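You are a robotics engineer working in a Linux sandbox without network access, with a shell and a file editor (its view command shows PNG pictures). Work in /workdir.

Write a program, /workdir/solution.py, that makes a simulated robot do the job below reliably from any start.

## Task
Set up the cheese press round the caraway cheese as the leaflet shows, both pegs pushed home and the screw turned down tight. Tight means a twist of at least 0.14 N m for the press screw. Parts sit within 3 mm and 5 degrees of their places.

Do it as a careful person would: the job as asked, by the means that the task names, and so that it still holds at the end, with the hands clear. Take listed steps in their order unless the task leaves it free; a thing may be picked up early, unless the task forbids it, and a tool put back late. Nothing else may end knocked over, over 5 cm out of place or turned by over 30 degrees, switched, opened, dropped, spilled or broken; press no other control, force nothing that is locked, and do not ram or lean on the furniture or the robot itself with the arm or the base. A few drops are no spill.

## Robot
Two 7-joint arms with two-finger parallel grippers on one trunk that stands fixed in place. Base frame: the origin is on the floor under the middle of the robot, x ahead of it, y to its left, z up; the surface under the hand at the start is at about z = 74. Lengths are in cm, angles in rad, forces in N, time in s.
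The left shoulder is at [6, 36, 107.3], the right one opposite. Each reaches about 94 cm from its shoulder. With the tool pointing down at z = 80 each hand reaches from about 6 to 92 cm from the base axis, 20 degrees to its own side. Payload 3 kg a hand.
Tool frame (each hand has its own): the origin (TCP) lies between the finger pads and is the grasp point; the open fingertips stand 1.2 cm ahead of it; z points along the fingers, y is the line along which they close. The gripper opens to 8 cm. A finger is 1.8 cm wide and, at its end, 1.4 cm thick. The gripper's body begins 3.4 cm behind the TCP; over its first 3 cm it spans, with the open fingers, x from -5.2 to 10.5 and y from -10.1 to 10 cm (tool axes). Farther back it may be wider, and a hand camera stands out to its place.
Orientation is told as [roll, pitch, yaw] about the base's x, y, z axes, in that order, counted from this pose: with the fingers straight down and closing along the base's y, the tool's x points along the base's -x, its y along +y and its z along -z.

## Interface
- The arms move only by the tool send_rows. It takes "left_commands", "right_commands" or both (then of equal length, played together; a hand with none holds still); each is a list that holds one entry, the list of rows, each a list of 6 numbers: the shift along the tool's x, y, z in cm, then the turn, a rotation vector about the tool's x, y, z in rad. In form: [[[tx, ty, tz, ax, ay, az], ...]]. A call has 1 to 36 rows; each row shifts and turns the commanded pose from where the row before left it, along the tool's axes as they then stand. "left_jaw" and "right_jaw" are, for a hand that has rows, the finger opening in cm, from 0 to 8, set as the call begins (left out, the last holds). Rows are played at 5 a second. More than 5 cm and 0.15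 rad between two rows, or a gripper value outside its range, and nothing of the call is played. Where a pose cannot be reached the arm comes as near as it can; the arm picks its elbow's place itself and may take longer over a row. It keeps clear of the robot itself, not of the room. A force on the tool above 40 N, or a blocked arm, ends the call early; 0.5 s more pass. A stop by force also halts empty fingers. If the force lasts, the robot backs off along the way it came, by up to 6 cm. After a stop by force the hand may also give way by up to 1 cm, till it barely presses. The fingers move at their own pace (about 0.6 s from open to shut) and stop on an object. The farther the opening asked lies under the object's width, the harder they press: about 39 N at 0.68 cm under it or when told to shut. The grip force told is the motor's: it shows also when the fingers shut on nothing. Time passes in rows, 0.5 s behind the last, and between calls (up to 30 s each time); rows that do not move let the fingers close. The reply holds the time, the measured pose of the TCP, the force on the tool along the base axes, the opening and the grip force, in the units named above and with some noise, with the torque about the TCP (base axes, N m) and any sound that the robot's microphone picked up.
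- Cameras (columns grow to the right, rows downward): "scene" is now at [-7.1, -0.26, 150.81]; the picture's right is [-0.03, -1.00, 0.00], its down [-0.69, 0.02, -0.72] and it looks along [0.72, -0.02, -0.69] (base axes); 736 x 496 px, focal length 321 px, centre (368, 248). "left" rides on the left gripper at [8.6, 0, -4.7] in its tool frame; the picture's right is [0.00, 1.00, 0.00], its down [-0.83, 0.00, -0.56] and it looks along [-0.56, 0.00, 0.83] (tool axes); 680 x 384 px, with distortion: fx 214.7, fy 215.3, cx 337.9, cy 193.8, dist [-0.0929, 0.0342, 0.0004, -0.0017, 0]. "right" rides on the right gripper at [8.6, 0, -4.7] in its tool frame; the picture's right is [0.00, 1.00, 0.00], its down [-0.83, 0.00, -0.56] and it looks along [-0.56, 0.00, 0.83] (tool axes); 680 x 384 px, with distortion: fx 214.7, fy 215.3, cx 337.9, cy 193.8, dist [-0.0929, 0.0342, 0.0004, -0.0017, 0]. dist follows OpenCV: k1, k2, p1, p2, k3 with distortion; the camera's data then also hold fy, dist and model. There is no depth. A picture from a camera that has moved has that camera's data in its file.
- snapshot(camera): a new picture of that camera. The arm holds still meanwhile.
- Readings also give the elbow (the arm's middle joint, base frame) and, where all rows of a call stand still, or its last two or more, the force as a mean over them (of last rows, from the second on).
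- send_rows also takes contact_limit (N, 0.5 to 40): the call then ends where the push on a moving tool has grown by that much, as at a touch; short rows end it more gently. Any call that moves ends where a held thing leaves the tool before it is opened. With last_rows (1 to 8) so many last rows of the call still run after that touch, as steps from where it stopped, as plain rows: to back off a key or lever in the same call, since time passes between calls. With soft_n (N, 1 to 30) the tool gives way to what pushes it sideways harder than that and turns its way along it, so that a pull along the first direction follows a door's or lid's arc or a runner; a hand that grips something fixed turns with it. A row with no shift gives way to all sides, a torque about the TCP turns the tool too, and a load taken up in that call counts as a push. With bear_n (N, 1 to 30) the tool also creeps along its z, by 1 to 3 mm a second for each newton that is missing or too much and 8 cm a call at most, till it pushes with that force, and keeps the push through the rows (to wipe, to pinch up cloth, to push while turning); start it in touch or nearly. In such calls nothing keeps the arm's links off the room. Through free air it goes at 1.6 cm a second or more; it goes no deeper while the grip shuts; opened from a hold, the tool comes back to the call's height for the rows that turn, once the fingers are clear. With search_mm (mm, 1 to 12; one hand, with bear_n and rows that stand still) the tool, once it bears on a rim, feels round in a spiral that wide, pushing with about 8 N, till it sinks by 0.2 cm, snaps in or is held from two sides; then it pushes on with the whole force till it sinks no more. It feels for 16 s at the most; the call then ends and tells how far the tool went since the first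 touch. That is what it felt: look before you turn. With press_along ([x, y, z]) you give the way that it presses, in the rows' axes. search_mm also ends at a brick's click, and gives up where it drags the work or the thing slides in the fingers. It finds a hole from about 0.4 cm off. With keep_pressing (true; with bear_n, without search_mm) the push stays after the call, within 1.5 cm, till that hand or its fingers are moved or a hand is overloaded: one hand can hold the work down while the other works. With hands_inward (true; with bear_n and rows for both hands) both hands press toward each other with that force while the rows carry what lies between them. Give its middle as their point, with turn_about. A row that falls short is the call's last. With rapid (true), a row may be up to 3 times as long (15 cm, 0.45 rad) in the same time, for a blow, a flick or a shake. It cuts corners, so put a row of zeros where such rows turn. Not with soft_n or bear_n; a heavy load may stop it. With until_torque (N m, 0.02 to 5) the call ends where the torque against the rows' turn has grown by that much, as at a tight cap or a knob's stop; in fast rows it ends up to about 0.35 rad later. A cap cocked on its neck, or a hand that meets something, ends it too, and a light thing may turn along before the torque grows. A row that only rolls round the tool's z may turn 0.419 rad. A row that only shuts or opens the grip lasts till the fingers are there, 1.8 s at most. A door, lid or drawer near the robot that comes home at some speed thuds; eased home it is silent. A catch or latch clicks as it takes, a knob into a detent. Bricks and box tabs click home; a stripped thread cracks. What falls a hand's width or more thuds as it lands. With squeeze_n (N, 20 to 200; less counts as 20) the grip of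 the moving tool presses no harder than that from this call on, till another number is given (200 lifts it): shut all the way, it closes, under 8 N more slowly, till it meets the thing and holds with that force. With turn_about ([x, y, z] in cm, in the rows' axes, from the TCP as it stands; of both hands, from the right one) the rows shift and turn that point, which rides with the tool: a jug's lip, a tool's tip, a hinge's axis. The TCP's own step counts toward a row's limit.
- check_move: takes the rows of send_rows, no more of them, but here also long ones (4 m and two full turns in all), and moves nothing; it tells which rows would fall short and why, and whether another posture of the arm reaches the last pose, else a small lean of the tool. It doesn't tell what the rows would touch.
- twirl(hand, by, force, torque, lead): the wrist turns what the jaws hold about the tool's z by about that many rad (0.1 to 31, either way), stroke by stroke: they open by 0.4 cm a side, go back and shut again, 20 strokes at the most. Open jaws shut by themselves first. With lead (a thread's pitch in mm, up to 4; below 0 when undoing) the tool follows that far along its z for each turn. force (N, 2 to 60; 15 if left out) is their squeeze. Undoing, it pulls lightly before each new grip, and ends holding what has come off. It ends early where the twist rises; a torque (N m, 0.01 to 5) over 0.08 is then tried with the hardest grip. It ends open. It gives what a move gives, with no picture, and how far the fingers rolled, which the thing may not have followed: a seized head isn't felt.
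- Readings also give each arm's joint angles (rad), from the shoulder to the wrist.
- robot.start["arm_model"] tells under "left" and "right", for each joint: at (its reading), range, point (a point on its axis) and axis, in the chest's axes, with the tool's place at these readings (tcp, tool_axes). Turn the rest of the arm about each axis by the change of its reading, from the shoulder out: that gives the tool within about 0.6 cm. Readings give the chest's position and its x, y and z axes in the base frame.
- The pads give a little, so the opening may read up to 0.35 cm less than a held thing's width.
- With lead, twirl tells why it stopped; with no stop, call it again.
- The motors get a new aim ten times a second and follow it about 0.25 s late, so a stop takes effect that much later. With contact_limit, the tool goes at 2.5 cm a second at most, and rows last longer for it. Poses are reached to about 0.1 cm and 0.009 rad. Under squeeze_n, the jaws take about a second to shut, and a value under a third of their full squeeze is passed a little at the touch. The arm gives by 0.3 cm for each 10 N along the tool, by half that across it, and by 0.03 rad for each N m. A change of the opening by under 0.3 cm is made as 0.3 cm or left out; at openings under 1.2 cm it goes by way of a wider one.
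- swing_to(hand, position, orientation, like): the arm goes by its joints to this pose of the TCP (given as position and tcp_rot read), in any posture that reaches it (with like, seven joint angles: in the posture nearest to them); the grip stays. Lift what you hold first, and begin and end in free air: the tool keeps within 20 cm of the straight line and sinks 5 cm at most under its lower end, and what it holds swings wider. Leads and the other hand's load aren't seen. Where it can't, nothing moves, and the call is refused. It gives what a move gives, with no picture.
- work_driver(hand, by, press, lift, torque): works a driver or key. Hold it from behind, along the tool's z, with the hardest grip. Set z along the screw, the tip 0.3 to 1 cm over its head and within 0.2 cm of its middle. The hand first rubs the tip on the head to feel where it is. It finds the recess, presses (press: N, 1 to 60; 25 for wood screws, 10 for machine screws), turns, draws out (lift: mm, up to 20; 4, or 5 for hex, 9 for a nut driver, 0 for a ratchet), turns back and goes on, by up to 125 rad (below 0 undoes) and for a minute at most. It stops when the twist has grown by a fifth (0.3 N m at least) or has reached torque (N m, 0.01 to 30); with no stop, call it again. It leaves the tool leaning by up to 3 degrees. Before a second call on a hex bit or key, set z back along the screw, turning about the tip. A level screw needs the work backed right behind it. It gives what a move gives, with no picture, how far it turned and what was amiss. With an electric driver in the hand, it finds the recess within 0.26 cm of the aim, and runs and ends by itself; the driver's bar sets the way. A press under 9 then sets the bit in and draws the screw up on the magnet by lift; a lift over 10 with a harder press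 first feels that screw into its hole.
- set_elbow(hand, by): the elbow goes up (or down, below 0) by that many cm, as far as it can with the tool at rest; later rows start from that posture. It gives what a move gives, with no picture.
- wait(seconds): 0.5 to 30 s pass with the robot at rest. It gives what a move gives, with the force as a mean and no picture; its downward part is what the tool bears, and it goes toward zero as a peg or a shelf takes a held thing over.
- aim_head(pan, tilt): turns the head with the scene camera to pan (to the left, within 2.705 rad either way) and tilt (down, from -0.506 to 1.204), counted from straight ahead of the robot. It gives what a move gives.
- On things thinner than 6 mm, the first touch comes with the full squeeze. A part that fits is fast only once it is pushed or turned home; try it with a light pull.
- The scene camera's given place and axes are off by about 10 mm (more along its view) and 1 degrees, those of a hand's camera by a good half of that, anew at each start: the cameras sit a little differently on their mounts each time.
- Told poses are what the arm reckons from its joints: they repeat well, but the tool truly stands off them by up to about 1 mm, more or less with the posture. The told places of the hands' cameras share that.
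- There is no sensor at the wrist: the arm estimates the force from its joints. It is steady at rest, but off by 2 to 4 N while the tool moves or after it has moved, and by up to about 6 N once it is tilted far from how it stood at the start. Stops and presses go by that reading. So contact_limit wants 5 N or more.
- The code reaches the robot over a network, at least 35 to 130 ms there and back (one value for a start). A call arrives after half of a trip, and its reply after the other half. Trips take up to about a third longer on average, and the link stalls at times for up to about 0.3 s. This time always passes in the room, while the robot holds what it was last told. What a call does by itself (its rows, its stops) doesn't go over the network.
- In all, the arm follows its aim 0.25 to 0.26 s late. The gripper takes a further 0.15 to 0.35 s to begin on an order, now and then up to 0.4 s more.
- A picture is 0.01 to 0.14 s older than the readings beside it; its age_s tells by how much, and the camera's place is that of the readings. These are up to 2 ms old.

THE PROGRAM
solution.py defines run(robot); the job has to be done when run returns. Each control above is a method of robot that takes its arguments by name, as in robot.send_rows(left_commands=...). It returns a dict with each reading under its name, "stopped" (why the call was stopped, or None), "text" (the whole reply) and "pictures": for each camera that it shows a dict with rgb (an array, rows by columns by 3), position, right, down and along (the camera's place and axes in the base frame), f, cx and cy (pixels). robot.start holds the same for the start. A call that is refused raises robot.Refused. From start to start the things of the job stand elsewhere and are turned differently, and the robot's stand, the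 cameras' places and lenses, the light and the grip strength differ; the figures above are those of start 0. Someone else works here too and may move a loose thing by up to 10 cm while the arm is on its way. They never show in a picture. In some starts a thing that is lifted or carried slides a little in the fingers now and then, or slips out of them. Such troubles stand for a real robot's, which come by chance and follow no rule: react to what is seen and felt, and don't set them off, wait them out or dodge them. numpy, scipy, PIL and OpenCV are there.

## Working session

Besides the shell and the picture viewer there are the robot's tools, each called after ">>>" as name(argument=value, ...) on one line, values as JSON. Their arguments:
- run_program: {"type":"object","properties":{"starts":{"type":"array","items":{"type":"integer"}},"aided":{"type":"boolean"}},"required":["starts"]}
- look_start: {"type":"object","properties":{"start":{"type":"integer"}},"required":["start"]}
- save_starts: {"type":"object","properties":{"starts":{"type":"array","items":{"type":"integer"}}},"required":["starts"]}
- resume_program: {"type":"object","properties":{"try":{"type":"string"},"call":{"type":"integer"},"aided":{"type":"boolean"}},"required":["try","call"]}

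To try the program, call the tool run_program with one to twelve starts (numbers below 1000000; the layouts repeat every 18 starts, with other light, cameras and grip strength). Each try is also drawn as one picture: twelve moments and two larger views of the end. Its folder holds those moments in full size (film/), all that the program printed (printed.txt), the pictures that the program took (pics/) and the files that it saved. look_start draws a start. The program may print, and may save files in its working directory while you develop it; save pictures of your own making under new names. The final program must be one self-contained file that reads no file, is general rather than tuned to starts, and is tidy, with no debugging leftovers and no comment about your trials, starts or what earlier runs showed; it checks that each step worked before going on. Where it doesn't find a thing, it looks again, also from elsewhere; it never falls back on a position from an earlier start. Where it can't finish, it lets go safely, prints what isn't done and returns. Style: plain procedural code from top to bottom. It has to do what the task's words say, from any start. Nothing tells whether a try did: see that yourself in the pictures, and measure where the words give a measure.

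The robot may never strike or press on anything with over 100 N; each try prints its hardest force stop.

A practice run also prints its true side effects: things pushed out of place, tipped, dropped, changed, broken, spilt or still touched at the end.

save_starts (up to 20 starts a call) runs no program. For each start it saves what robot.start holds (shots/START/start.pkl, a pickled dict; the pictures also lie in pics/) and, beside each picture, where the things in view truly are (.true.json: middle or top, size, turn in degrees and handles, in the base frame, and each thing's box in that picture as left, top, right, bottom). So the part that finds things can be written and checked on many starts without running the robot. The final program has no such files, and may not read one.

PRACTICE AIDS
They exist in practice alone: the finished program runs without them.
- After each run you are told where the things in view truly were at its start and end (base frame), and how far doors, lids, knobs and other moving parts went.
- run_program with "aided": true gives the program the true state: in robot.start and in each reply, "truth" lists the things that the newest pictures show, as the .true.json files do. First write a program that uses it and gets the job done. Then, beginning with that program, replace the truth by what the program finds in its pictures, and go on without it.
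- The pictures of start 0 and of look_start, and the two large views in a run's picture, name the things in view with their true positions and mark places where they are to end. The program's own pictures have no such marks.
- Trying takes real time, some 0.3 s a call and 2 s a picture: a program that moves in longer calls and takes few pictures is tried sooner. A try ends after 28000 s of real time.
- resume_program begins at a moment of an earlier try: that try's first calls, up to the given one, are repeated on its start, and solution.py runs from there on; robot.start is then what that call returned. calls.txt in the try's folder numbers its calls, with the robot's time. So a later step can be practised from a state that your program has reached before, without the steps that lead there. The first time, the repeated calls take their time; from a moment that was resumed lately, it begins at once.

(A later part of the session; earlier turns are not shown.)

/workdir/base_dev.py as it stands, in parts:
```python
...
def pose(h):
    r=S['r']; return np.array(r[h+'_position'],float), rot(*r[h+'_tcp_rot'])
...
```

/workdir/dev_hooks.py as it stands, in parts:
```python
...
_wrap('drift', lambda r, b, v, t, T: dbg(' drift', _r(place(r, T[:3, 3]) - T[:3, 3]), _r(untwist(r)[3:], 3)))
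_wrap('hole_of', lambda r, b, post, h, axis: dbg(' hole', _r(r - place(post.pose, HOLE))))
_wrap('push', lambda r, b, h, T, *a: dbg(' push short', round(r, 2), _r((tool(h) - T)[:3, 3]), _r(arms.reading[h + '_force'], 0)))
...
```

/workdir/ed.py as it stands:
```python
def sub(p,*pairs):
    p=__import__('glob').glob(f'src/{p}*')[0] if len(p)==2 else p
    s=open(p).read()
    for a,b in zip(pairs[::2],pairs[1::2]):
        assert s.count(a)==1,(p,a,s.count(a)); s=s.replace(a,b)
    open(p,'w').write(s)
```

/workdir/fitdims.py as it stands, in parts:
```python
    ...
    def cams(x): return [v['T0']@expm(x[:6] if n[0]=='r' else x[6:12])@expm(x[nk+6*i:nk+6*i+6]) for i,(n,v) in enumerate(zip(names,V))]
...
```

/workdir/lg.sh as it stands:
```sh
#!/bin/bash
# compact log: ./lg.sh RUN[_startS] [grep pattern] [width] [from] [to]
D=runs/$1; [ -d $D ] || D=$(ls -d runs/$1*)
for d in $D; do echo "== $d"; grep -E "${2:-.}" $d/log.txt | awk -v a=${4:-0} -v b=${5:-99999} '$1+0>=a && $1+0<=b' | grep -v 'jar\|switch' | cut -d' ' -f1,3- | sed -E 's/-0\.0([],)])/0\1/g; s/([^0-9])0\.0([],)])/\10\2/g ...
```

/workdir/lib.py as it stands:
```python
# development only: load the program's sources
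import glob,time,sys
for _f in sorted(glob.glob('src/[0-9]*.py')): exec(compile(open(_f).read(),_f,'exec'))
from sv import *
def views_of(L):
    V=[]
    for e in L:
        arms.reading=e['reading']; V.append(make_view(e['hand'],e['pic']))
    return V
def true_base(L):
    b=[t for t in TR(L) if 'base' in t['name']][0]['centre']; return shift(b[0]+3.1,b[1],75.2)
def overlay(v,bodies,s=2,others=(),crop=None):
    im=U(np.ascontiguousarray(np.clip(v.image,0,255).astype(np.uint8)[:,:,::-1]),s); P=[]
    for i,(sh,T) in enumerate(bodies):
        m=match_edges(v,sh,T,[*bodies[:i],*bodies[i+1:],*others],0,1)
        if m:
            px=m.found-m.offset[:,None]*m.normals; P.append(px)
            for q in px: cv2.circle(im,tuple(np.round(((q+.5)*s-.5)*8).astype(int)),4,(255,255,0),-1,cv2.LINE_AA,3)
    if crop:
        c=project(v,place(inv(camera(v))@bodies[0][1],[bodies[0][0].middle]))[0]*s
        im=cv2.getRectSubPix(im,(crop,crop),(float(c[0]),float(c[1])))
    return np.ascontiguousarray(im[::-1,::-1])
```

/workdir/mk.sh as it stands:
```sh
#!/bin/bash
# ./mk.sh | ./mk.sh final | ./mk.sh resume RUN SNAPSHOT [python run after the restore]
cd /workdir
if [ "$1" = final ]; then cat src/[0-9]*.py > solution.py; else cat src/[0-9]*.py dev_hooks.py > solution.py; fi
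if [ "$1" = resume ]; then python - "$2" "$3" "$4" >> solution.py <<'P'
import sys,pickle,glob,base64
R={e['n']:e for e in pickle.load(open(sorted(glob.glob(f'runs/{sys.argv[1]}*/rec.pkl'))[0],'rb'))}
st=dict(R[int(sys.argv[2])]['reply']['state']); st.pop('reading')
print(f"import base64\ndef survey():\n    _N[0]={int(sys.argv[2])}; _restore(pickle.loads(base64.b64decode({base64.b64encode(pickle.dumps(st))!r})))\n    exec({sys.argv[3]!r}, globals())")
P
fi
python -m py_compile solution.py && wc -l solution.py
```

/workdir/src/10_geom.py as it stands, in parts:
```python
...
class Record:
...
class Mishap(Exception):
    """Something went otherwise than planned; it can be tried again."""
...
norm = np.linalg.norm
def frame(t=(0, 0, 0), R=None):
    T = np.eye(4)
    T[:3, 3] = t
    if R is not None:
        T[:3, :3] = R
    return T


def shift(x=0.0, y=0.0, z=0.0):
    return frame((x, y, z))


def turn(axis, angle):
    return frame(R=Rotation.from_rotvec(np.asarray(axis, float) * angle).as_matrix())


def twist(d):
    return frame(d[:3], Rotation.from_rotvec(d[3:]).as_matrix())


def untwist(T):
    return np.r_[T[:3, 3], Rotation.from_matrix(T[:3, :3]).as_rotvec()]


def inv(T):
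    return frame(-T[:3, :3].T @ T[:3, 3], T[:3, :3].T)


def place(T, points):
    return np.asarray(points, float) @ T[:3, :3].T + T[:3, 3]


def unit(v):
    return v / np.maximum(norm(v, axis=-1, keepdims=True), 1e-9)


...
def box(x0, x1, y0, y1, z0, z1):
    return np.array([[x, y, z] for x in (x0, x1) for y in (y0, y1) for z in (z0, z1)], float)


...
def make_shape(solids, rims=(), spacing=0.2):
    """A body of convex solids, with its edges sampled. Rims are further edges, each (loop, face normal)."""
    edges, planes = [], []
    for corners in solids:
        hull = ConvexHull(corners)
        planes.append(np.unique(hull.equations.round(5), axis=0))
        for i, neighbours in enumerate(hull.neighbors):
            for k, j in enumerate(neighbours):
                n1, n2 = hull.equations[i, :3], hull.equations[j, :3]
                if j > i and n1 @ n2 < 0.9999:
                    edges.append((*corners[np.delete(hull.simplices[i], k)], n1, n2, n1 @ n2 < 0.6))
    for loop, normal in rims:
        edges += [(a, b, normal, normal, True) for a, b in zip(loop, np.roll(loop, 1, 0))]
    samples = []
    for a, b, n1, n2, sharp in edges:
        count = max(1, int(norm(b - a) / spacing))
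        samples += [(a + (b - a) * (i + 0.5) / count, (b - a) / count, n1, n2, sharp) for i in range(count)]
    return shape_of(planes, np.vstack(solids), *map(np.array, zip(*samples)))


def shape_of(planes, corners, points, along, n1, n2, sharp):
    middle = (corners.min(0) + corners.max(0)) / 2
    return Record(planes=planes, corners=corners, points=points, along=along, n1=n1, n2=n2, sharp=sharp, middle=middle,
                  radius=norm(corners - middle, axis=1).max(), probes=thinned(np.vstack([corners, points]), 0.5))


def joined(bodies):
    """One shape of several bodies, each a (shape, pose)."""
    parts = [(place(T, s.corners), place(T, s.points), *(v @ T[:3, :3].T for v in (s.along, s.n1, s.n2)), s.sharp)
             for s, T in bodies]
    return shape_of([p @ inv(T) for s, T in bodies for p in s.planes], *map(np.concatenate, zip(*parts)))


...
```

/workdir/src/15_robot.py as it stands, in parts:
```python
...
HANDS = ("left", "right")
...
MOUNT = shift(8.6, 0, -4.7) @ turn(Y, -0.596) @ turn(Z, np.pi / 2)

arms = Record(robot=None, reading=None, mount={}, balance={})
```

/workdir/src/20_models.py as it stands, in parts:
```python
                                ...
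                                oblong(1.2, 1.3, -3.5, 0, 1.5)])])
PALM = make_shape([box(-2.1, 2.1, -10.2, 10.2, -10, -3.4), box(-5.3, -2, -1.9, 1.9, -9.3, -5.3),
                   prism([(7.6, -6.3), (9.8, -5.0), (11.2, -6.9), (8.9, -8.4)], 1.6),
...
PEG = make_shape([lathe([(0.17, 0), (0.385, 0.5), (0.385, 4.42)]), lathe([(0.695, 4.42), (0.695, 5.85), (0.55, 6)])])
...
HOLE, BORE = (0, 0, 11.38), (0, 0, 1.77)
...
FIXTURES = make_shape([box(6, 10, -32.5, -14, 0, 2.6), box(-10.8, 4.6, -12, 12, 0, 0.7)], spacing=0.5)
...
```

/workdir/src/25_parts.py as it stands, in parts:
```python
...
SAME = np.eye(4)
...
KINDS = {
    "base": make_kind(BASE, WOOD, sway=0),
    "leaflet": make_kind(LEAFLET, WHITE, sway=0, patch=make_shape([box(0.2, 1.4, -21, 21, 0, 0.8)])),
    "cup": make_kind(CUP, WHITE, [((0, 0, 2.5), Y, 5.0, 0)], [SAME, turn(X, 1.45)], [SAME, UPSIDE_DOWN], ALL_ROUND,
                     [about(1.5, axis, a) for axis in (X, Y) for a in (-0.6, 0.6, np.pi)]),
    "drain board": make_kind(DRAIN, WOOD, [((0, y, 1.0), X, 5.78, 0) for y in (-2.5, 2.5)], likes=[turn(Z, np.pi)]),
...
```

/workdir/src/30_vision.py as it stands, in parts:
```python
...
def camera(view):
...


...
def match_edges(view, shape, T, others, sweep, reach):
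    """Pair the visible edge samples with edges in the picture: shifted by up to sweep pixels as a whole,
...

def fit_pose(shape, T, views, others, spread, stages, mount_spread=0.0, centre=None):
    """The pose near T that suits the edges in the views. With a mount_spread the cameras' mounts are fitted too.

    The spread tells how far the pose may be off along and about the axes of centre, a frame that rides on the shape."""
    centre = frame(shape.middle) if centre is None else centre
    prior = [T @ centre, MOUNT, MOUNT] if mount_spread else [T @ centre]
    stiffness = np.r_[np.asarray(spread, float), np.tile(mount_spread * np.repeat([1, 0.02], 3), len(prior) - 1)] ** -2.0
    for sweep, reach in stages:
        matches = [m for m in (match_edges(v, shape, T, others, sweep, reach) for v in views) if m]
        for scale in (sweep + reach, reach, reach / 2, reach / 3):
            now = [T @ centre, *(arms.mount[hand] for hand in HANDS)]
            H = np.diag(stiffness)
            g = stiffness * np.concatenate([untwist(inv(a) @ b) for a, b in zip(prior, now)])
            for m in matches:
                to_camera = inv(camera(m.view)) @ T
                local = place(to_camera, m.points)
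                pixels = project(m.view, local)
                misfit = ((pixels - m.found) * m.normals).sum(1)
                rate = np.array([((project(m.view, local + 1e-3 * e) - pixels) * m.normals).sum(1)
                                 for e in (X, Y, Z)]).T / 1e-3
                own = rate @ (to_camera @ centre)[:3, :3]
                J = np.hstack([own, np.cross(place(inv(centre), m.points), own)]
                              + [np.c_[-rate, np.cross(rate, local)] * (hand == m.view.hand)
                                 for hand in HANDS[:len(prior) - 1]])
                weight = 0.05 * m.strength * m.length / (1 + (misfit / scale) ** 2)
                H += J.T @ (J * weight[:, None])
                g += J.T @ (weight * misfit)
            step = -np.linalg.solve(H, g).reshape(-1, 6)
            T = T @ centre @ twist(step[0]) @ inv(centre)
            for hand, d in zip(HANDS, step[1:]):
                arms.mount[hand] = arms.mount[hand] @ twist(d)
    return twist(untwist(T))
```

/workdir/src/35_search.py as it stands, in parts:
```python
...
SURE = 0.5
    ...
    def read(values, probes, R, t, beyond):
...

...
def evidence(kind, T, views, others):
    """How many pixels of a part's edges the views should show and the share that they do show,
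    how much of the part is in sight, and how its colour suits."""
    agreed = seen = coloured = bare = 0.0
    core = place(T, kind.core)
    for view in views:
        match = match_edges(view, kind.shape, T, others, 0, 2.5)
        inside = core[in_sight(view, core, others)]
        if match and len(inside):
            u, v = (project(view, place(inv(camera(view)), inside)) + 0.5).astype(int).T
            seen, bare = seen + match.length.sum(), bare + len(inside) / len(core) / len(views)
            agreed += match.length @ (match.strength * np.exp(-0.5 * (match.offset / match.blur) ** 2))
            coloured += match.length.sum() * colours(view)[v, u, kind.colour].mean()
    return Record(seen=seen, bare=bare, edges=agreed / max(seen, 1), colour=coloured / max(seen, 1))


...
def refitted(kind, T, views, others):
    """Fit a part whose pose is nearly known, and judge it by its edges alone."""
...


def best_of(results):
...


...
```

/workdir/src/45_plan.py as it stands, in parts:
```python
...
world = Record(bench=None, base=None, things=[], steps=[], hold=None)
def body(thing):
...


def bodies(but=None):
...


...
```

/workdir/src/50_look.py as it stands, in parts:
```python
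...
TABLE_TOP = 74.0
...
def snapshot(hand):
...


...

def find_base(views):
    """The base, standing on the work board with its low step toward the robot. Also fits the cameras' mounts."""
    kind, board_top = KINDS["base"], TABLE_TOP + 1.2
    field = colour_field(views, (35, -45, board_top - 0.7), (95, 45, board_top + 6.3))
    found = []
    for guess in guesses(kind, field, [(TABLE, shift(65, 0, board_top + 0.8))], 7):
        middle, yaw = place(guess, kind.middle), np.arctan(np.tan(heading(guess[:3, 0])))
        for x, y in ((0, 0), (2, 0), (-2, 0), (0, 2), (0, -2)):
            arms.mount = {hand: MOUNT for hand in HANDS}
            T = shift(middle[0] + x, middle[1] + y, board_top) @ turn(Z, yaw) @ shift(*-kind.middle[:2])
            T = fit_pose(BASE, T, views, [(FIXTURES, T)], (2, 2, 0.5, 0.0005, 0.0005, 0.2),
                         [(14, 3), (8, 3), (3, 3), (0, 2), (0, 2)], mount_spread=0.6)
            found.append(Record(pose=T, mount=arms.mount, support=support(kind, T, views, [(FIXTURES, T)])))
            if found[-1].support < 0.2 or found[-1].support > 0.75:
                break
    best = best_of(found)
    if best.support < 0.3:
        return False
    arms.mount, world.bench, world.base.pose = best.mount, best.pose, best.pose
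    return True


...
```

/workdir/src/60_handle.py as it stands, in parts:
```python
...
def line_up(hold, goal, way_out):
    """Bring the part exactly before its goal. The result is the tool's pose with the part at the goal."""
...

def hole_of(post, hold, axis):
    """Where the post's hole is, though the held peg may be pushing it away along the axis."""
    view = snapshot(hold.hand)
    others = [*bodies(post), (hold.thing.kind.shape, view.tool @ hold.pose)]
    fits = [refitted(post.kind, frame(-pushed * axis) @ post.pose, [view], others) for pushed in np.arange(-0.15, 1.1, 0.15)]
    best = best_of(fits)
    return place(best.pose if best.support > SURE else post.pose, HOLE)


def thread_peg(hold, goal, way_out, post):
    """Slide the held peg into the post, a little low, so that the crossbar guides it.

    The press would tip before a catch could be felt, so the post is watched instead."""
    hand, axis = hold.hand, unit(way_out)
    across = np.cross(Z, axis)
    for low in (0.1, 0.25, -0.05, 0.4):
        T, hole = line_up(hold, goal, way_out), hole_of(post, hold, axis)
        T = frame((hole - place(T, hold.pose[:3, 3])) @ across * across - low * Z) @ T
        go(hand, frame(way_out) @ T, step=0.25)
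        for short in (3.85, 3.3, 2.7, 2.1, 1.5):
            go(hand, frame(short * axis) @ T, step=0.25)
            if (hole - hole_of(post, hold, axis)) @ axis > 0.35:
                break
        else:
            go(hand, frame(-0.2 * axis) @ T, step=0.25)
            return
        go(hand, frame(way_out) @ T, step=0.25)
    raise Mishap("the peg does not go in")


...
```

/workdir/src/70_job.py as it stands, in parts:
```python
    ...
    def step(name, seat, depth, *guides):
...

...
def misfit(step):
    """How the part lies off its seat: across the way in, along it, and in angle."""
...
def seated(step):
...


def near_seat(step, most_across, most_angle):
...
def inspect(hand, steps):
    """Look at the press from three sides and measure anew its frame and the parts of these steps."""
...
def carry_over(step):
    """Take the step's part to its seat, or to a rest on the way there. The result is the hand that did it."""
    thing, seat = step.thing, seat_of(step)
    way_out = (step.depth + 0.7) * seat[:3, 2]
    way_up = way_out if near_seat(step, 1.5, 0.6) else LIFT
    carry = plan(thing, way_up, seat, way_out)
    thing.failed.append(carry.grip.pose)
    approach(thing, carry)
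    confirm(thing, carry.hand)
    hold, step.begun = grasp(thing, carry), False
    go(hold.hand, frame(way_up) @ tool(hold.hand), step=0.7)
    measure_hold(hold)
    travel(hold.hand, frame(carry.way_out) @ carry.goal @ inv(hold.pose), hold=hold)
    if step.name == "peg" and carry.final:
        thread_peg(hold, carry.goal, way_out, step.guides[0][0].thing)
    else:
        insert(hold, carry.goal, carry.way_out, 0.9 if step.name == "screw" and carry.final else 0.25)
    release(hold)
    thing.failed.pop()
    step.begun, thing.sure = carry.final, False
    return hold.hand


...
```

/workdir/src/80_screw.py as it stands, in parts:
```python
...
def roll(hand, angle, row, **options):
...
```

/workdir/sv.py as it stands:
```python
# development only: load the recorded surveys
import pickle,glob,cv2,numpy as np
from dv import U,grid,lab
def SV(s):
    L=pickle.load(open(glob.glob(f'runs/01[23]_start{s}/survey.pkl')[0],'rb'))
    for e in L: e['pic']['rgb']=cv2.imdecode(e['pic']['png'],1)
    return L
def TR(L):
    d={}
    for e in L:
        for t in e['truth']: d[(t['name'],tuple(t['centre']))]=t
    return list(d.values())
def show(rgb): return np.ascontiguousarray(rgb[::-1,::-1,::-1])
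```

```bash
cd /workdir && export OMP_NUM_THREADS=1 OPENBLAS_NUM_THREADS=1 && python - <<'E'
from ed import sub
sub('10','''        edges += [(a, b, normal, normal, True) for a, b in zip(loop, np.roll(loop, 1, 0))]
    samples = []
''','''        edges += [(a, b, normal, normal, True) for a, b in zip(loop, np.roll(loop, 1, 0))]
    return shape_of(planes, np.vstack(solids), *sampled(edges, spacing))


def sampled(edges, spacing):
    """Points along edges, each edge given by its ends, the normals of its two faces, and whether it is sharp."""
    samples = []
''','''    return shape_of(planes, np.vstack(solids), *map(np.array, zip(*samples)))''','''    return map(np.array, zip(*samples))''')
sub('20','''PALM = make_shape(''','''PAD = box(-0.954, 0.954, 4.35, 4.882, -0.537, 0.893)  # of the wide open hand; four of its edges show clearly
PADS = shape_of([], PAD, *sampled([(side * (0.88 * PAD[i] + 0.12 * PAD[j]), side * (0.12 * PAD[i] + 0.88 * PAD[j]), X, X, True)
                                   for i, j in ((6, 7), (2, 6), (5, 7), (0, 2)) for side in ((1, 1, 1), (1, -1, 1))], 0.08))
PALM = make_shape(''')
sub('30','''def fit_pose(shape, T, views, others, spread, stages, mount_spread=0.0, centre=None):
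    """The pose near T that suits the edges in the views. With a mount_spread the cameras' mounts are fitted too.
''','''def agreed(match):
    """How many pixels of the matched edges lie where they should."""
    return match.length @ (match.strength * np.exp(-0.5 * (match.offset / match.blur) ** 2))


def fit_pose(shape, T, views, others, spread, stages, centre=None, mounts=()):
    """The pose near T that suits the edges in the views. The cameras' mounts, if given, are turned about the TCPs to suit.
''','''    prior = [T @ centre, MOUNT, MOUNT] if mount_spread else [T @ centre]
    stiffness = np.r_[np.asarray(spread, float), np.tile(mount_spread * np.repeat([1, 0.02], 3), len(prior) - 1)] ** -2.0
''','''    prior = [T @ centre, *(inv(mounts[hand]) for hand in mounts)]
    stiffness = np.r_[np.asarray(spread, float), np.tile(MOUNT_SPREAD, len(mounts))] ** -2.0
''','''            now = [T @ centre, *(arms.mount[hand] for hand in HANDS)]''','''            now = [T @ centre, *(inv(arms.mount[hand]) for hand in mounts)]''',
'''                own = rate @ (to_camera @ centre)[:3, :3]
                J = np.hstack([own, np.cross(place(inv(centre), m.points), own)]
                              + [np.c_[-rate, np.cross(rate, local)] * (hand == m.view.hand)
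                                 for hand in HANDS[:len(prior) - 1]])
''','''                J = np.hstack([rates_about(to_camera @ centre, local, rate)]
                              + [rates_about(U, local, rate) * (hand == m.view.hand) for hand, U in zip(mounts, now[1:])])
''','''            for hand, d in zip(HANDS, step[1:]):
                arms.mount[hand] = arms.mount[hand] @ twist(d)
    return twist(untwist(T))
''','''            for hand, d in zip(mounts, step[1:]):
                arms.mount[hand] = inv(twist(d)) @ arms.mount[hand]
    return twist(untwist(T))


def fit_near(shape, T, view, others, spread, centre):
    """Fit a shape that is close to the camera, and judge it by its edges."""
    T = fit_pose(shape, T, [view], others, spread, [(10, 4), (3, 4), (0, 2)], centre)
    match = match_edges(view, shape, T, others, 0, 4)
    return Record(pose=T, support=agreed(match) / match.length.sum() if match else 0.0)
''','''def agreed(match):''','''def rates_about(T, points, rates):
    """From the rates at which measures change as their points shift: those for shifts and turns of the frame T."""
    own = rates @ T[:3, :3]
    return np.c_[own, np.cross(place(inv(T), points), own)]


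def agreed(match):''')
sub('15','''
arms = Record(''','''MOUNT_SPREAD = (0.01, 0.01, 0.01, 0.015, 0.015, 0.015)

arms = Record(''')
sub('35','''    agreed = seen = coloured = bare = 0.0''','''    borne_out = seen = coloured = bare = 0.0''','''            agreed += match.length @ (match.strength * np.exp(-0.5 * (match.offset / match.blur) ** 2))''','''            borne_out += agreed(match)''','edges=agreed / max','edges=borne_out / max')
sub('50','''def find_base(views):
    """The base, standing on the work board with its low step toward the robot. Also fits the cameras' mounts."""
    kind, board_top = KINDS["base"], TABLE_TOP + 1.2
''','''def mount_by_pads(view):
    """Where the camera sits on the hand, by the look of the wide open fingers."""
    view = Record(**{**vars(view), "tool": SAME, "fingers": []})
    starts = [camera(view) @ shift(0, y, z) @ inv(camera(view)) for y in (-0.6, 0, 0.6) for z in np.arange(-2, 2.1, 0.5)]
    best = best_of([fit_near(PADS, T, view, [], (0.5, 0.5, 0.5, 0.01, 0.01, 0.01), camera(view)) for T in starts])
    return inv(best.pose) @ camera(view)


def find_base(views):
    """The base, standing on the work board with its low step toward the robot. Also fits the cameras' mounts."""
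    kind, board_top = KINDS["base"], TABLE_TOP + 1.2
    arms.mount = {hand: MOUNT for hand in HANDS}
    arms.mount = mounts = {view.hand: mount_by_pads(view) for view in views[:2]}
''','''            arms.mount = {hand: MOUNT for hand in HANDS}
            T =''','''            arms.mount = dict(mounts)
            T =''','mount_spread=0.6','mounts=mounts')
sub('60','''def hole_of(post, hold, axis):
    """Where the post's hole is, though the held peg may be pushing it away along the axis."""
    view = snapshot(hold.hand)
    others = [*bodies(post), (hold.thing.kind.shape, view.tool @ hold.pose)]
    fits = [refitted(post.kind, frame(-pushed * axis) @ post.pose, [view], others) for pushed in np.arange(-0.15, 1.1, 0.15)]
    best = best_of(fits)
    return place(best.pose if best.support > SURE else post.pose, HOLE)
''','''def hole_of(post, bar, hold, axis):
    """Where the post's hole is, though the held peg may be pushing post and crossbar away along the axis."""
    view, hole = snapshot(hold.hand), place(post.pose, HOLE)
    pair, peg = joined([body(post), body(bar)]), (PEG, view.tool @ hold.pose)
    starts = [frame(y * np.cross(Z, axis) - x * axis) for x in np.arange(-0.4, 1.3, 0.2) for y in (-0.2, 0, 0.2)]
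    best = best_of([fit_near(pair, T, view, [peg], (0.15, 0.15, 0.04, 0.004, 0.015, 0.01), frame(hole)) for T in starts])
    if best.support < 0.8 * SURE:
        raise Mishap("the post can't be made out")
    return place(best.pose, hole)
''','''def thread_peg(hold, goal, way_out, post):
    """Slide the held peg into the post, a little low, so that the crossbar guides it.

    The press would tip before a catch could be felt, so the post is watched instead."""
    hand, axis = hold.hand, unit(way_out)
    across = np.cross(Z, axis)
    for low in (0.1, 0.25, -0.05, 0.4):
        T, hole = line_up(hold, goal, way_out), hole_of(post, hold, axis)
        T = frame((hole - place(T, hold.pose[:3, 3])) @ across * across - low * Z) @ T
''','''def thread_peg(hold, goal, way_out, post, bar):
    """Slide the held peg over the crossbar into the post. The press would tip before a catch could be felt,
    so it is watched instead. A peg that is too low catches on the crossbar, and one too high later, on the post."""
    hand, axis, raised = hold.hand, unit(way_out), 0.0
    across = np.cross(Z, axis)
    for _ in range(5):
        T, hole = line_up(hold, goal, way_out), hole_of(post, bar, hold, axis)
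        T = frame((hole - place(T, hold.pose[:3, 3])) @ across * across + raised * Z) @ T
''','''            if (hole - hole_of(post, hold, axis)) @ axis > 0.35:
''','''            if (hole - hole_of(post, bar, hold, axis)) @ axis > 0.3:
                raised += 0.15 if short > 3 else -0.1
''')
sub('70','''        thread_peg(hold, carry.goal, way_out, step.guides[0][0].thing)''','''        bar = next(other.thing for other in world.steps if other.name == "crossbar")
        thread_peg(hold, carry.goal, way_out, step.guides[0][0].thing, bar)''')
sub('/workdir/dev_hooks.py','lambda r, b, post, h, axis:','lambda r, b, post, bar, h, axis:')
E
grep -n "centre=" src/*.py | cut -c1-150; cat > t_pad4.py <<'E'
exec(open('lib.py').read())
CAM=pickle.load(open('v/cams.pkl','rb')); O=[]; t0=time.time()
for c in CAM:
    o=[]
    for v in c[3][:3]:
        arms.mount={h:MOUNT for h in HANDS}; v=Record(**dict(v,image=v['image'].astype(np.float32)),tool=SAME,fingers=[])
        o.append(untwist(mount_by_pads(v)@inv(c[2])))
    O.append(o)
O=np.array(O); print(time.time()-t0,O.mean((0,1)).round(3),O.mean(1).std(0).round(3),'scatter',O.std(1).mean(0).round(4),O.std(1).max(0).round(3), abs(O).max((0,1)).round(3))
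E
python t_pad4.py
```

```text
src/30_vision.py:9:                  focal=np.array([picture["f"], picture["fy"]]), centre=np.array([picture["cx"], picture["cy"]]),
src/30_vision.py:112:def fit_pose(shape, T, views, others, spread, stages, centre=None, mounts=()):
src/60_handle.py:58:        T = fit_pose(kind.shape, view.tool @ start, [view], others, HELD_SPREAD, [(6, 4), (2, 3), (0, 2)], centre=inv(start))
19.703795909881592 [-0.033 -0.045 -0.007  0.002  0.003  0.   ] [0.182 0.166 0.112 0.004 0.005 0.006] scatter [0.0472 0.0165 0.051  0.0005 0.0004 0.0002] [7.980e-01 2.050e-01 1.575e+00 5.000e-03 1.000e-03 2.000e-03] [1.884 1.08  2.679 0.019 0.018 0.014]
```

```bash
cd /workdir && export OMP_NUM_THREADS=1 OPENBLAS_NUM_THREADS=1 && cat > t_pad5.py <<'E'
exec(open('lib.py').read())
CAM=pickle.load(open('v/cams.pkl','rb')); ims=[]
for c in CAM:
    for k,v in enumerate(c[3][:3]):
        arms.mount={h:MOUNT for h in HANDS}; v=Record(**dict(v,image=v['image'].astype(np.float32)),tool=SAME,fingers=[])
        M=mount_by_pads(v); e=untwist(M@inv(c[2]))
        if norm(e[:3])>.3:
            sup=lambda M:(lambda m:agreed(m)/m.length.sum())(match_edges(v,PADS,MOUNT@inv(M),[],0,4))
            r=fit_near(PADS,MOUNT@inv(c[2]),v,[],(0.5, 0.5, 0.5, 0.01, 0.01, 0.01),MOUNT)
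            print(c[0],c[1],k,e.round(2),round(sup(M),2),round(r.support,2),untwist(inv(MOUNT)@c[2]).round(2)[:3])
E
python t_pad5.py
```

```text
021_start0 right 0 [-0.32  0.3   0.12  0.01  0.   -0.01] 0.73 0.89 [-0.09 -0.53  0.88]
10 left 0 [ 0.04 -0.78 -2.68 -0.   -0.   -0.01] 0.65 0.97 [ 1.21 -0.51  0.28]
10 left 1 [-1.88 -1.08  0.71  0.   -0.   -0.01] 0.61 0.96 [ 1.21 -0.51  0.28]
10 left 2 [-1.23 -0.94  0.61 -0.   -0.   -0.01] 0.57 0.98 [ 1.21 -0.51  0.28]
12 left 1 [-0.26 -0.31  0.21  0.   -0.    0.  ] 0.75 0.99 [0.27 0.47 0.79]
12 right 0 [-0.34 -0.24  0.22  0.01 -0.    0.01] 0.72 0.96 [0.37 0.59 0.21]
12 right 1 [-0.35 -0.23  0.22  0.01 -0.    0.01] 0.72 0.99 [0.37 0.59 0.21]
12 right 2 [-0.34 -0.24  0.22  0.01 -0.    0.01] 0.72 0.98 [0.37 0.59 0.21]
17 left 0 [-0.39  0.19 -0.    0.02  0.01 -0.01] 0.65 0.99 [-0.37  0.04  0.9 ]
17 left 1 [ 1.01  0.64 -0.47  0.01  0.01 -0.01] 0.65 0.93 [-0.37  0.04  0.9 ]
17 left 2 [-0.4   0.22  0.16  0.01  0.01 -0.01] 0.73 0.97 [-0.37  0.04  0.9 ]
17 right 0 [-0.37 -0.32  0.23 -0.    0.   -0.01] 0.75 0.99 [ 0.84 -0.15  0.24]
17 right 1 [-0.36 -0.32  0.23 -0.    0.   -0.01] 0.76 0.99 [ 0.84 -0.15  0.24]
17 right 2 [-0.36 -0.31  0.22 -0.    0.   -0.01] 0.75 0.94 [ 0.84 -0.15  0.24]
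```

```bash
cd /workdir && export OMP_NUM_THREADS=1 OPENBLAS_NUM_THREADS=1 && python - <<'E'
from ed import sub
sub('50','''    view = Record(**{**vars(view), "tool": SAME, "fingers": []})
    starts = [camera(view) @ shift(0, y, z) @ inv(camera(view)) for y in (-0.6, 0, 0.6) for z in np.arange(-2, 2.1, 0.5)]
    best = best_of([fit_near(PADS, T, view, [], (0.5, 0.5, 0.5, 0.01, 0.01, 0.01), camera(view)) for T in starts])
    return inv(best.pose) @ camera(view)
''','''    view, fits = Record(**{**vars(view), "tool": SAME, "fingers": []}), []
    for offset in sorted(product(np.arange(-2, 2.1, 0.5), repeat=3), key=norm):
        fits.append(fit_near(PADS, frame(offset), view, [], (0.5, 0.5, 0.5, 0.01, 0.01, 0.01), camera(view)))
        if fits[-1].support > 0.88:
            break
    return inv(best_of(fits).pose) @ camera(view)
''')
E
python t_pad4.py; python t_pad5.py
```

```text
16.983784914016724 [ 0.004 -0.016 -0.004  0.001  0.003  0.   ] [0.049 0.038 0.074 0.003 0.005 0.006] scatter [0.0075 0.0057 0.0051 0.0004 0.0002 0.0004] [0.174 0.109 0.088 0.001 0.001 0.001] [0.188 0.265 0.386 0.009 0.018 0.013]
025_start3 right 2 [-0.18  0.26  0.39 -0.   -0.01 -0.  ] 0.76 0.99 [ 0.19 -0.05  0.56]
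```

```bash
cd /workdir && export OMP_NUM_THREADS=1 OPENBLAS_NUM_THREADS=1 && python - <<'E'
from ed import sub
sub('50','''def mount_by_pads(view):
    """Where the camera sits on the hand, by the look of the wide open fingers."""
    view, fits = Record(**{**vars(view), "tool": SAME, "fingers": []}), []
''','''def mount_by_pads(views):
    """Where a camera sits on its hand, by the look of the wide open fingers in the mean of its pictures."""
    view, fits = Record(**vars(views[0])), []
    view.image, view.tool, view.fingers = np.mean([view.image for view in views], axis=0), SAME, []
''','''    arms.mount = mounts = {view.hand: mount_by_pads(view) for view in views[:2]}
''','''    mounts = arms.mount = {hand: mount_by_pads([view for view in views if view.hand == hand]) for hand in HANDS}
''')
E
cat > t_pad4.py <<'E'
exec(open('lib.py').read())
CAM=pickle.load(open('v/cams.pkl','rb')); O=[]; t0=time.time()
for c in CAM:
    arms.mount={h:MOUNT for h in HANDS}; V=[Record(**dict(v,image=v['image'].astype(np.float32)),tool=SAME,fingers=[]) for v in c[3]]
    O.append([untwist(mount_by_pads(W)@inv(c[2])) for W in (V[:1],V[:3],V[3:],V)])
O=np.array(O); print(time.time()-t0,O.mean((0,1)).round(3),O.mean(1).std(0).round(3),'scatter',O.std(1).mean(0).round(4),O.std(1).max(0).round(3), abs(O).max((0,1)).round(3))
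E
python t_pad4.py & cat > t_base.py <<'E'
exec(open('lib.py').read())
D=pickle.load(open('v/sv25.pkl','rb'))
for rn,d in D.items():
    for e in d['L']: e['pic']=dict(e['pic'],rgb=cv2.imdecode(e['pic']['png'],1))
    V=views_of(d['L']); world.base=Record(pose=None); arms.balance={h:1.0 for h in HANDS}; t0=time.time()
    B=true_base(d['L']); ok=find_base(V[:2]); e0=(world.bench[:3,3]-B[:3,3]).round(2)
    W=[v for v in V if norm(camera(v)[1,3]-world.bench[1,3])<20]; ok2=find_base(W)
    ev=evidence(KINDS['base'],world.bench,W,[(FIXTURES,world.bench)]).edges; M=arms.mount; arms.mount=d['mount']
    ev0=evidence(KINDS['base'],d['bench'],W,[(FIXTURES,world.bench)]).edges
    print(rn,ok,ok2,e0,(world.bench[:3,3]-B[:3,3]).round(2),'old',(d['bench'][:3,3]-B[:3,3]).round(2),round(ev,2),round(ev0,2),f'{time.time()-t0:.0f}s',flush=True)
E
python t_base.py; wait
```

```text
025_start1 True True [-0.2  -0.33 -0.04] [ 0.02  0.   -0.05] old [ 0.02  0.01 -0.11] 0.83 0.84 8s
11.619165658950806 [ 0.008 -0.018 -0.006  0.001  0.003  0.   ] [0.055 0.034 0.07  0.003 0.005 0.006] scatter [0.0022 0.0014 0.002  0.0003 0.0002 0.0003] [0.006 0.006 0.012 0.001 0.001 0.001] [0.188 0.116 0.2   0.009 0.018 0.013]
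025_start14 True True [-0.09 -0.18  0.05] [-0.   -0.04 -0.04] old [ 0.01 -0.04 -0.01] 0.84 0.84 8s
025_start16 True True [-0.2  -0.02 -0.09] [ 0.01  0.03 -0.05] old [ 0.01  0.03 -0.01] 0.88 0.89 9s
025_start18 True True [-0.15 -0.16  0.04] [-0.02  0.01 -0.02] old [-0.02  0.01  0.  ] 0.86 0.86 8s
025_start20 True True [-0.23 -0.29 -0.07] [-0.05 -0.06  0.01] old [-0.04 -0.06  0.05] 0.83 0.83 8s
025_start25 True True [-0.21 -0.13 -0.06] [-0.06 -0.01  0.02] old [-0.05 -0.01  0.03] 0.82 0.82 6s
025_start3 True True [-0.09 -0.21 -0.02] [ 0.03 -0.05  0.01] old [ 0.05 -0.04  0.14] 0.8 0.82 7s
025_start6 True True [-0.4  -0.05 -0.04] [-0.04 -0.03 -0.03] old [-0.03 -0.03  0.01] 0.82 0.83 9s
021_start0 True True [-0.4  -0.16 -0.  ] [ 0.01  0.04 -0.05] old [-0.    0.04 -0.09] 0.77 0.78 9s
021_start5 True True [-0.12 -0.19 -0.08] [ 0.01 -0.09 -0.04] old [ 0.01 -0.09 -0.02] 0.89 0.89 10s
022_start4 True True [-0.26 -0.6  -0.16] [ 0.01 -0.02 -0.07] old [ 0.01 -0.03 -0.1 ] 0.77 0.81 8s
```

```bash
cd /workdir && ls runs/025_start6 runs/025_start6/film | head -40; tail -3 runs/025_start6/calls.txt | cut -c1-200; ./lg.sh 025 'cheese|che\[|che\?' 120 | grep -v PLAN | head -70
```

```text
runs/025_start6:
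calls.txt
film
film.png
log.txt
pics
printed.txt
rec.pkl
solution.py

runs/025_start6/film:
00_0s.png
01_25s.png
02_62s.png
03_114s.png
04_143s.png
05_209s.png
06_272s.png
07_380s.png
08_474s.png
09_591s.png
10_810s.png
11_868s.png
456 859.9 s snapshot
457 867.6 s send_rows
458 868.4 s send_rows
== runs/025_start1
123 truth caraway cheese [-.02,-19.01,5.81] (-90.0,0)
127 truth caraway cheese [-.02,-.01,9.41] (-90.0,1)
133 truth caraway cheese [.08,-.11,8.21] (-90.0,0)
137 inspect che[.13,.09,.02]
393 inspect cup[.1,.08,.01] dra[.06,.06,.0] pos[.05,.05,.0] pos[.03,.02,.01] che[.11,.07,.01] pre[.13,-.03,.04] cro[.06,
== runs/025_start14
123 truth caraway cheese [-.01,-19.06,5.71] (-90.0,0)
127 truth caraway cheese [-.01,-.06,9.31] (-90.0,1)
133 truth caraway cheese [-.01,-.16,8.11] (-90.0,0)
137 inspect che[.16,.07,.01]
== runs/025_start16
124 truth caraway cheese [-.01,-19.13,5.81] (-90.0,0)
128 truth caraway cheese [.09,-.23,9.11] (-90.0,3)
133 truth caraway cheese [.09,.07,8.11] (-90.0,0)
137 inspect che[.13,.12,.01]
445 inspect cup[.04,.04,.0] dra[.07,.08,.01] pos[.03,.03,.0] pos[.03,.01,.01] che[.12,.09,.0] pre[.09,-.01,.03] cro[.03,
517 inspect cup[.04,.04,.0] dra[.1,.06,.01] pos[.1,.04,.01] pos[.05,.02,.01] che[.12,.1,.01] pre[.14,-.03,.04] cro[.04,.
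== runs/025_start18
124 truth caraway cheese [.02,-18.91,5.7] (-90.0,0)
128 truth caraway cheese [-.08,.09,9.0] (-90.0,2)
130 truth caraway cheese [.02,-.11,9.3] (-90.0,3)
136 truth caraway cheese [.12,-.01,8.1] (-90.0,0)
140 inspect che[.11,.1,.01]
396 truth caraway cheese [.12,.09,8.1] (-92.0,0)
431 truth caraway cheese [-2.18,.69,8.1] (-99.0,0)
431 truth cheese press leaflet [26.42,-11.71,12.1] (-92.0,0)
== runs/025_start20
124 truth caraway cheese [.04,-18.94,5.75] (-90.0,0)
128 truth caraway cheese [-24.06,-8.04,2.65] (-180.0,2)
134 truth caraway cheese [-24.16,-8.04,.45] (180.0,0)
140 found cheese [-24.22,-8.1,.55] [0,.01,1.0]
146 truth caraway cheese [-24.16,-7.94,4.45] (180.0,0)
151 truth caraway cheese [.04,.06,9.25] (-89.0,1)
157 truth caraway cheese [-.06,.06,8.05] (-89.0,0)
161 inspect che[.07,.06,.02]
419 inspect cup[.05,.11,.01] dra[.06,.03,.01] pos[.07,.03,.0] pos[.03,.03,.02] che[.06,.04,.01] pre[.13,-.04,.04] cro[.1
== runs/025_start25
122 RECOVER the fingers met something on their way to the cheese
130 found cheese [0,-19.02,1.79] [.03,0,1.0]
136 truth caraway cheese [.05,-19.09,5.67] (-90.0,0)
140 truth caraway cheese [-24.25,-7.89,2.57] (180.0,2)
146 truth caraway cheese [-24.15,-7.89,.47] (180.0,0)
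152 found cheese [-24.15,-7.99,.45] [-.01,0,1.0]
159 truth caraway cheese [-24.05,-7.89,4.47] (-180.0,0)
163 truth caraway cheese [.05,-.09,9.17] (-90.0,1)
165 truth caraway cheese [.05,-.19,9.47] (-90.0,1)
171 truth caraway cheese [-.05,-.09,8.07] (-90.0,0)
175 inspect che[.14,.06,.01]
1039 truth caraway cheese [-19.45,3.81,.47] (-91.0,180)
== runs/025_start3
270 truth caraway cheese [-.05,-18.86,5.56] (-90.0,0)
274 truth caraway cheese [-.25,-.36,8.96] (-90.0,2)
276 truth caraway cheese [-.15,-.06,9.06] (-90.0,2)
281 truth caraway cheese [.05,-.06,7.96] (-90.0,0)
285 inspect che[.16,.11,.02]
412 truth caraway cheese [.25,-.06,8.06] (-90.0,1)
418 truth caraway cheese [-.35,-.06,7.96] (-96.0,0)
773 inspect cup[.05,.07,.0] dra[.11,.12,.02] pos[.06,.06,.01] pos[.04,.09,.01] che[.15,-.07,.05] pre[.21,.37,.04] cro[.1
== runs/025_start6
127 truth caraway cheese [.03,-18.87,5.69] (-90.0,0)
131 truth caraway cheese [-24.07,-7.87,2.59] (180.0,2)
136 truth caraway cheese [-24.17,-7.77,.49] (180.0,0)
142 found cheese [-24.23,-7.88,.64] [.01,-.02,1.0]
149 truth caraway cheese [-24.17,-7.77,4.49] (180.0,0)
153 truth caraway cheese [.03,-.17,9.29] (-90.0,5)
158 truth caraway cheese [.03,-.27,8.09] (-90.0,0)
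162 inspect che[.28,.03,.02]
176 inspect che[.24,.04,.02]
456 inspect cup[.06,.04,.0] dra[.11,.05,.01] pos[.06,.02,.0] pos[.04,.02,.01] che[.2,.02,.01] pre[.19,-.04,.04] cro[.01,
```

```bash
cd /workdir && export OMP_NUM_THREADS=1 OPENBLAS_NUM_THREADS=1 && python - <<'E'
from ed import sub
sub('70','thing=None, begun=False)','thing=None, begun=False, tries=0)',
'''    in_seat = near_seat(step, *{"peg": (0.5, 0.15), "screw": (0.9, 0.5)}.get(step.name, (0.3, 0.15)))
''','''    in_seat = near_seat(step, *PUSHABLE.get(step.name, (0.3, 0.15)))
''','''    if seated(step):
        return True
''','''    if seated(step) and (step.name != "cheese" or misfit(step)[0] < 0.11 + 0.04 * step.tries):
        return True
''','''    if step.begun:
        inspect(hand, [step])
    return False''','''    if step.begun:
        step.tries += 1
        inspect(hand, [step])
    return False''','''POINTING_BACK = turn(Y, -np.pi / 2)
''','''POINTING_BACK = turn(Y, -np.pi / 2)
# How far off, across and in angle, a part may be for a push to seat it. Nothing guides the cheese.
PUSHABLE = {"peg": (0.5, 0.15), "screw": (0.9, 0.5), "cheese": (0, 0)}
''')
E
./mk.sh
```

```text
1585 solution.py
```

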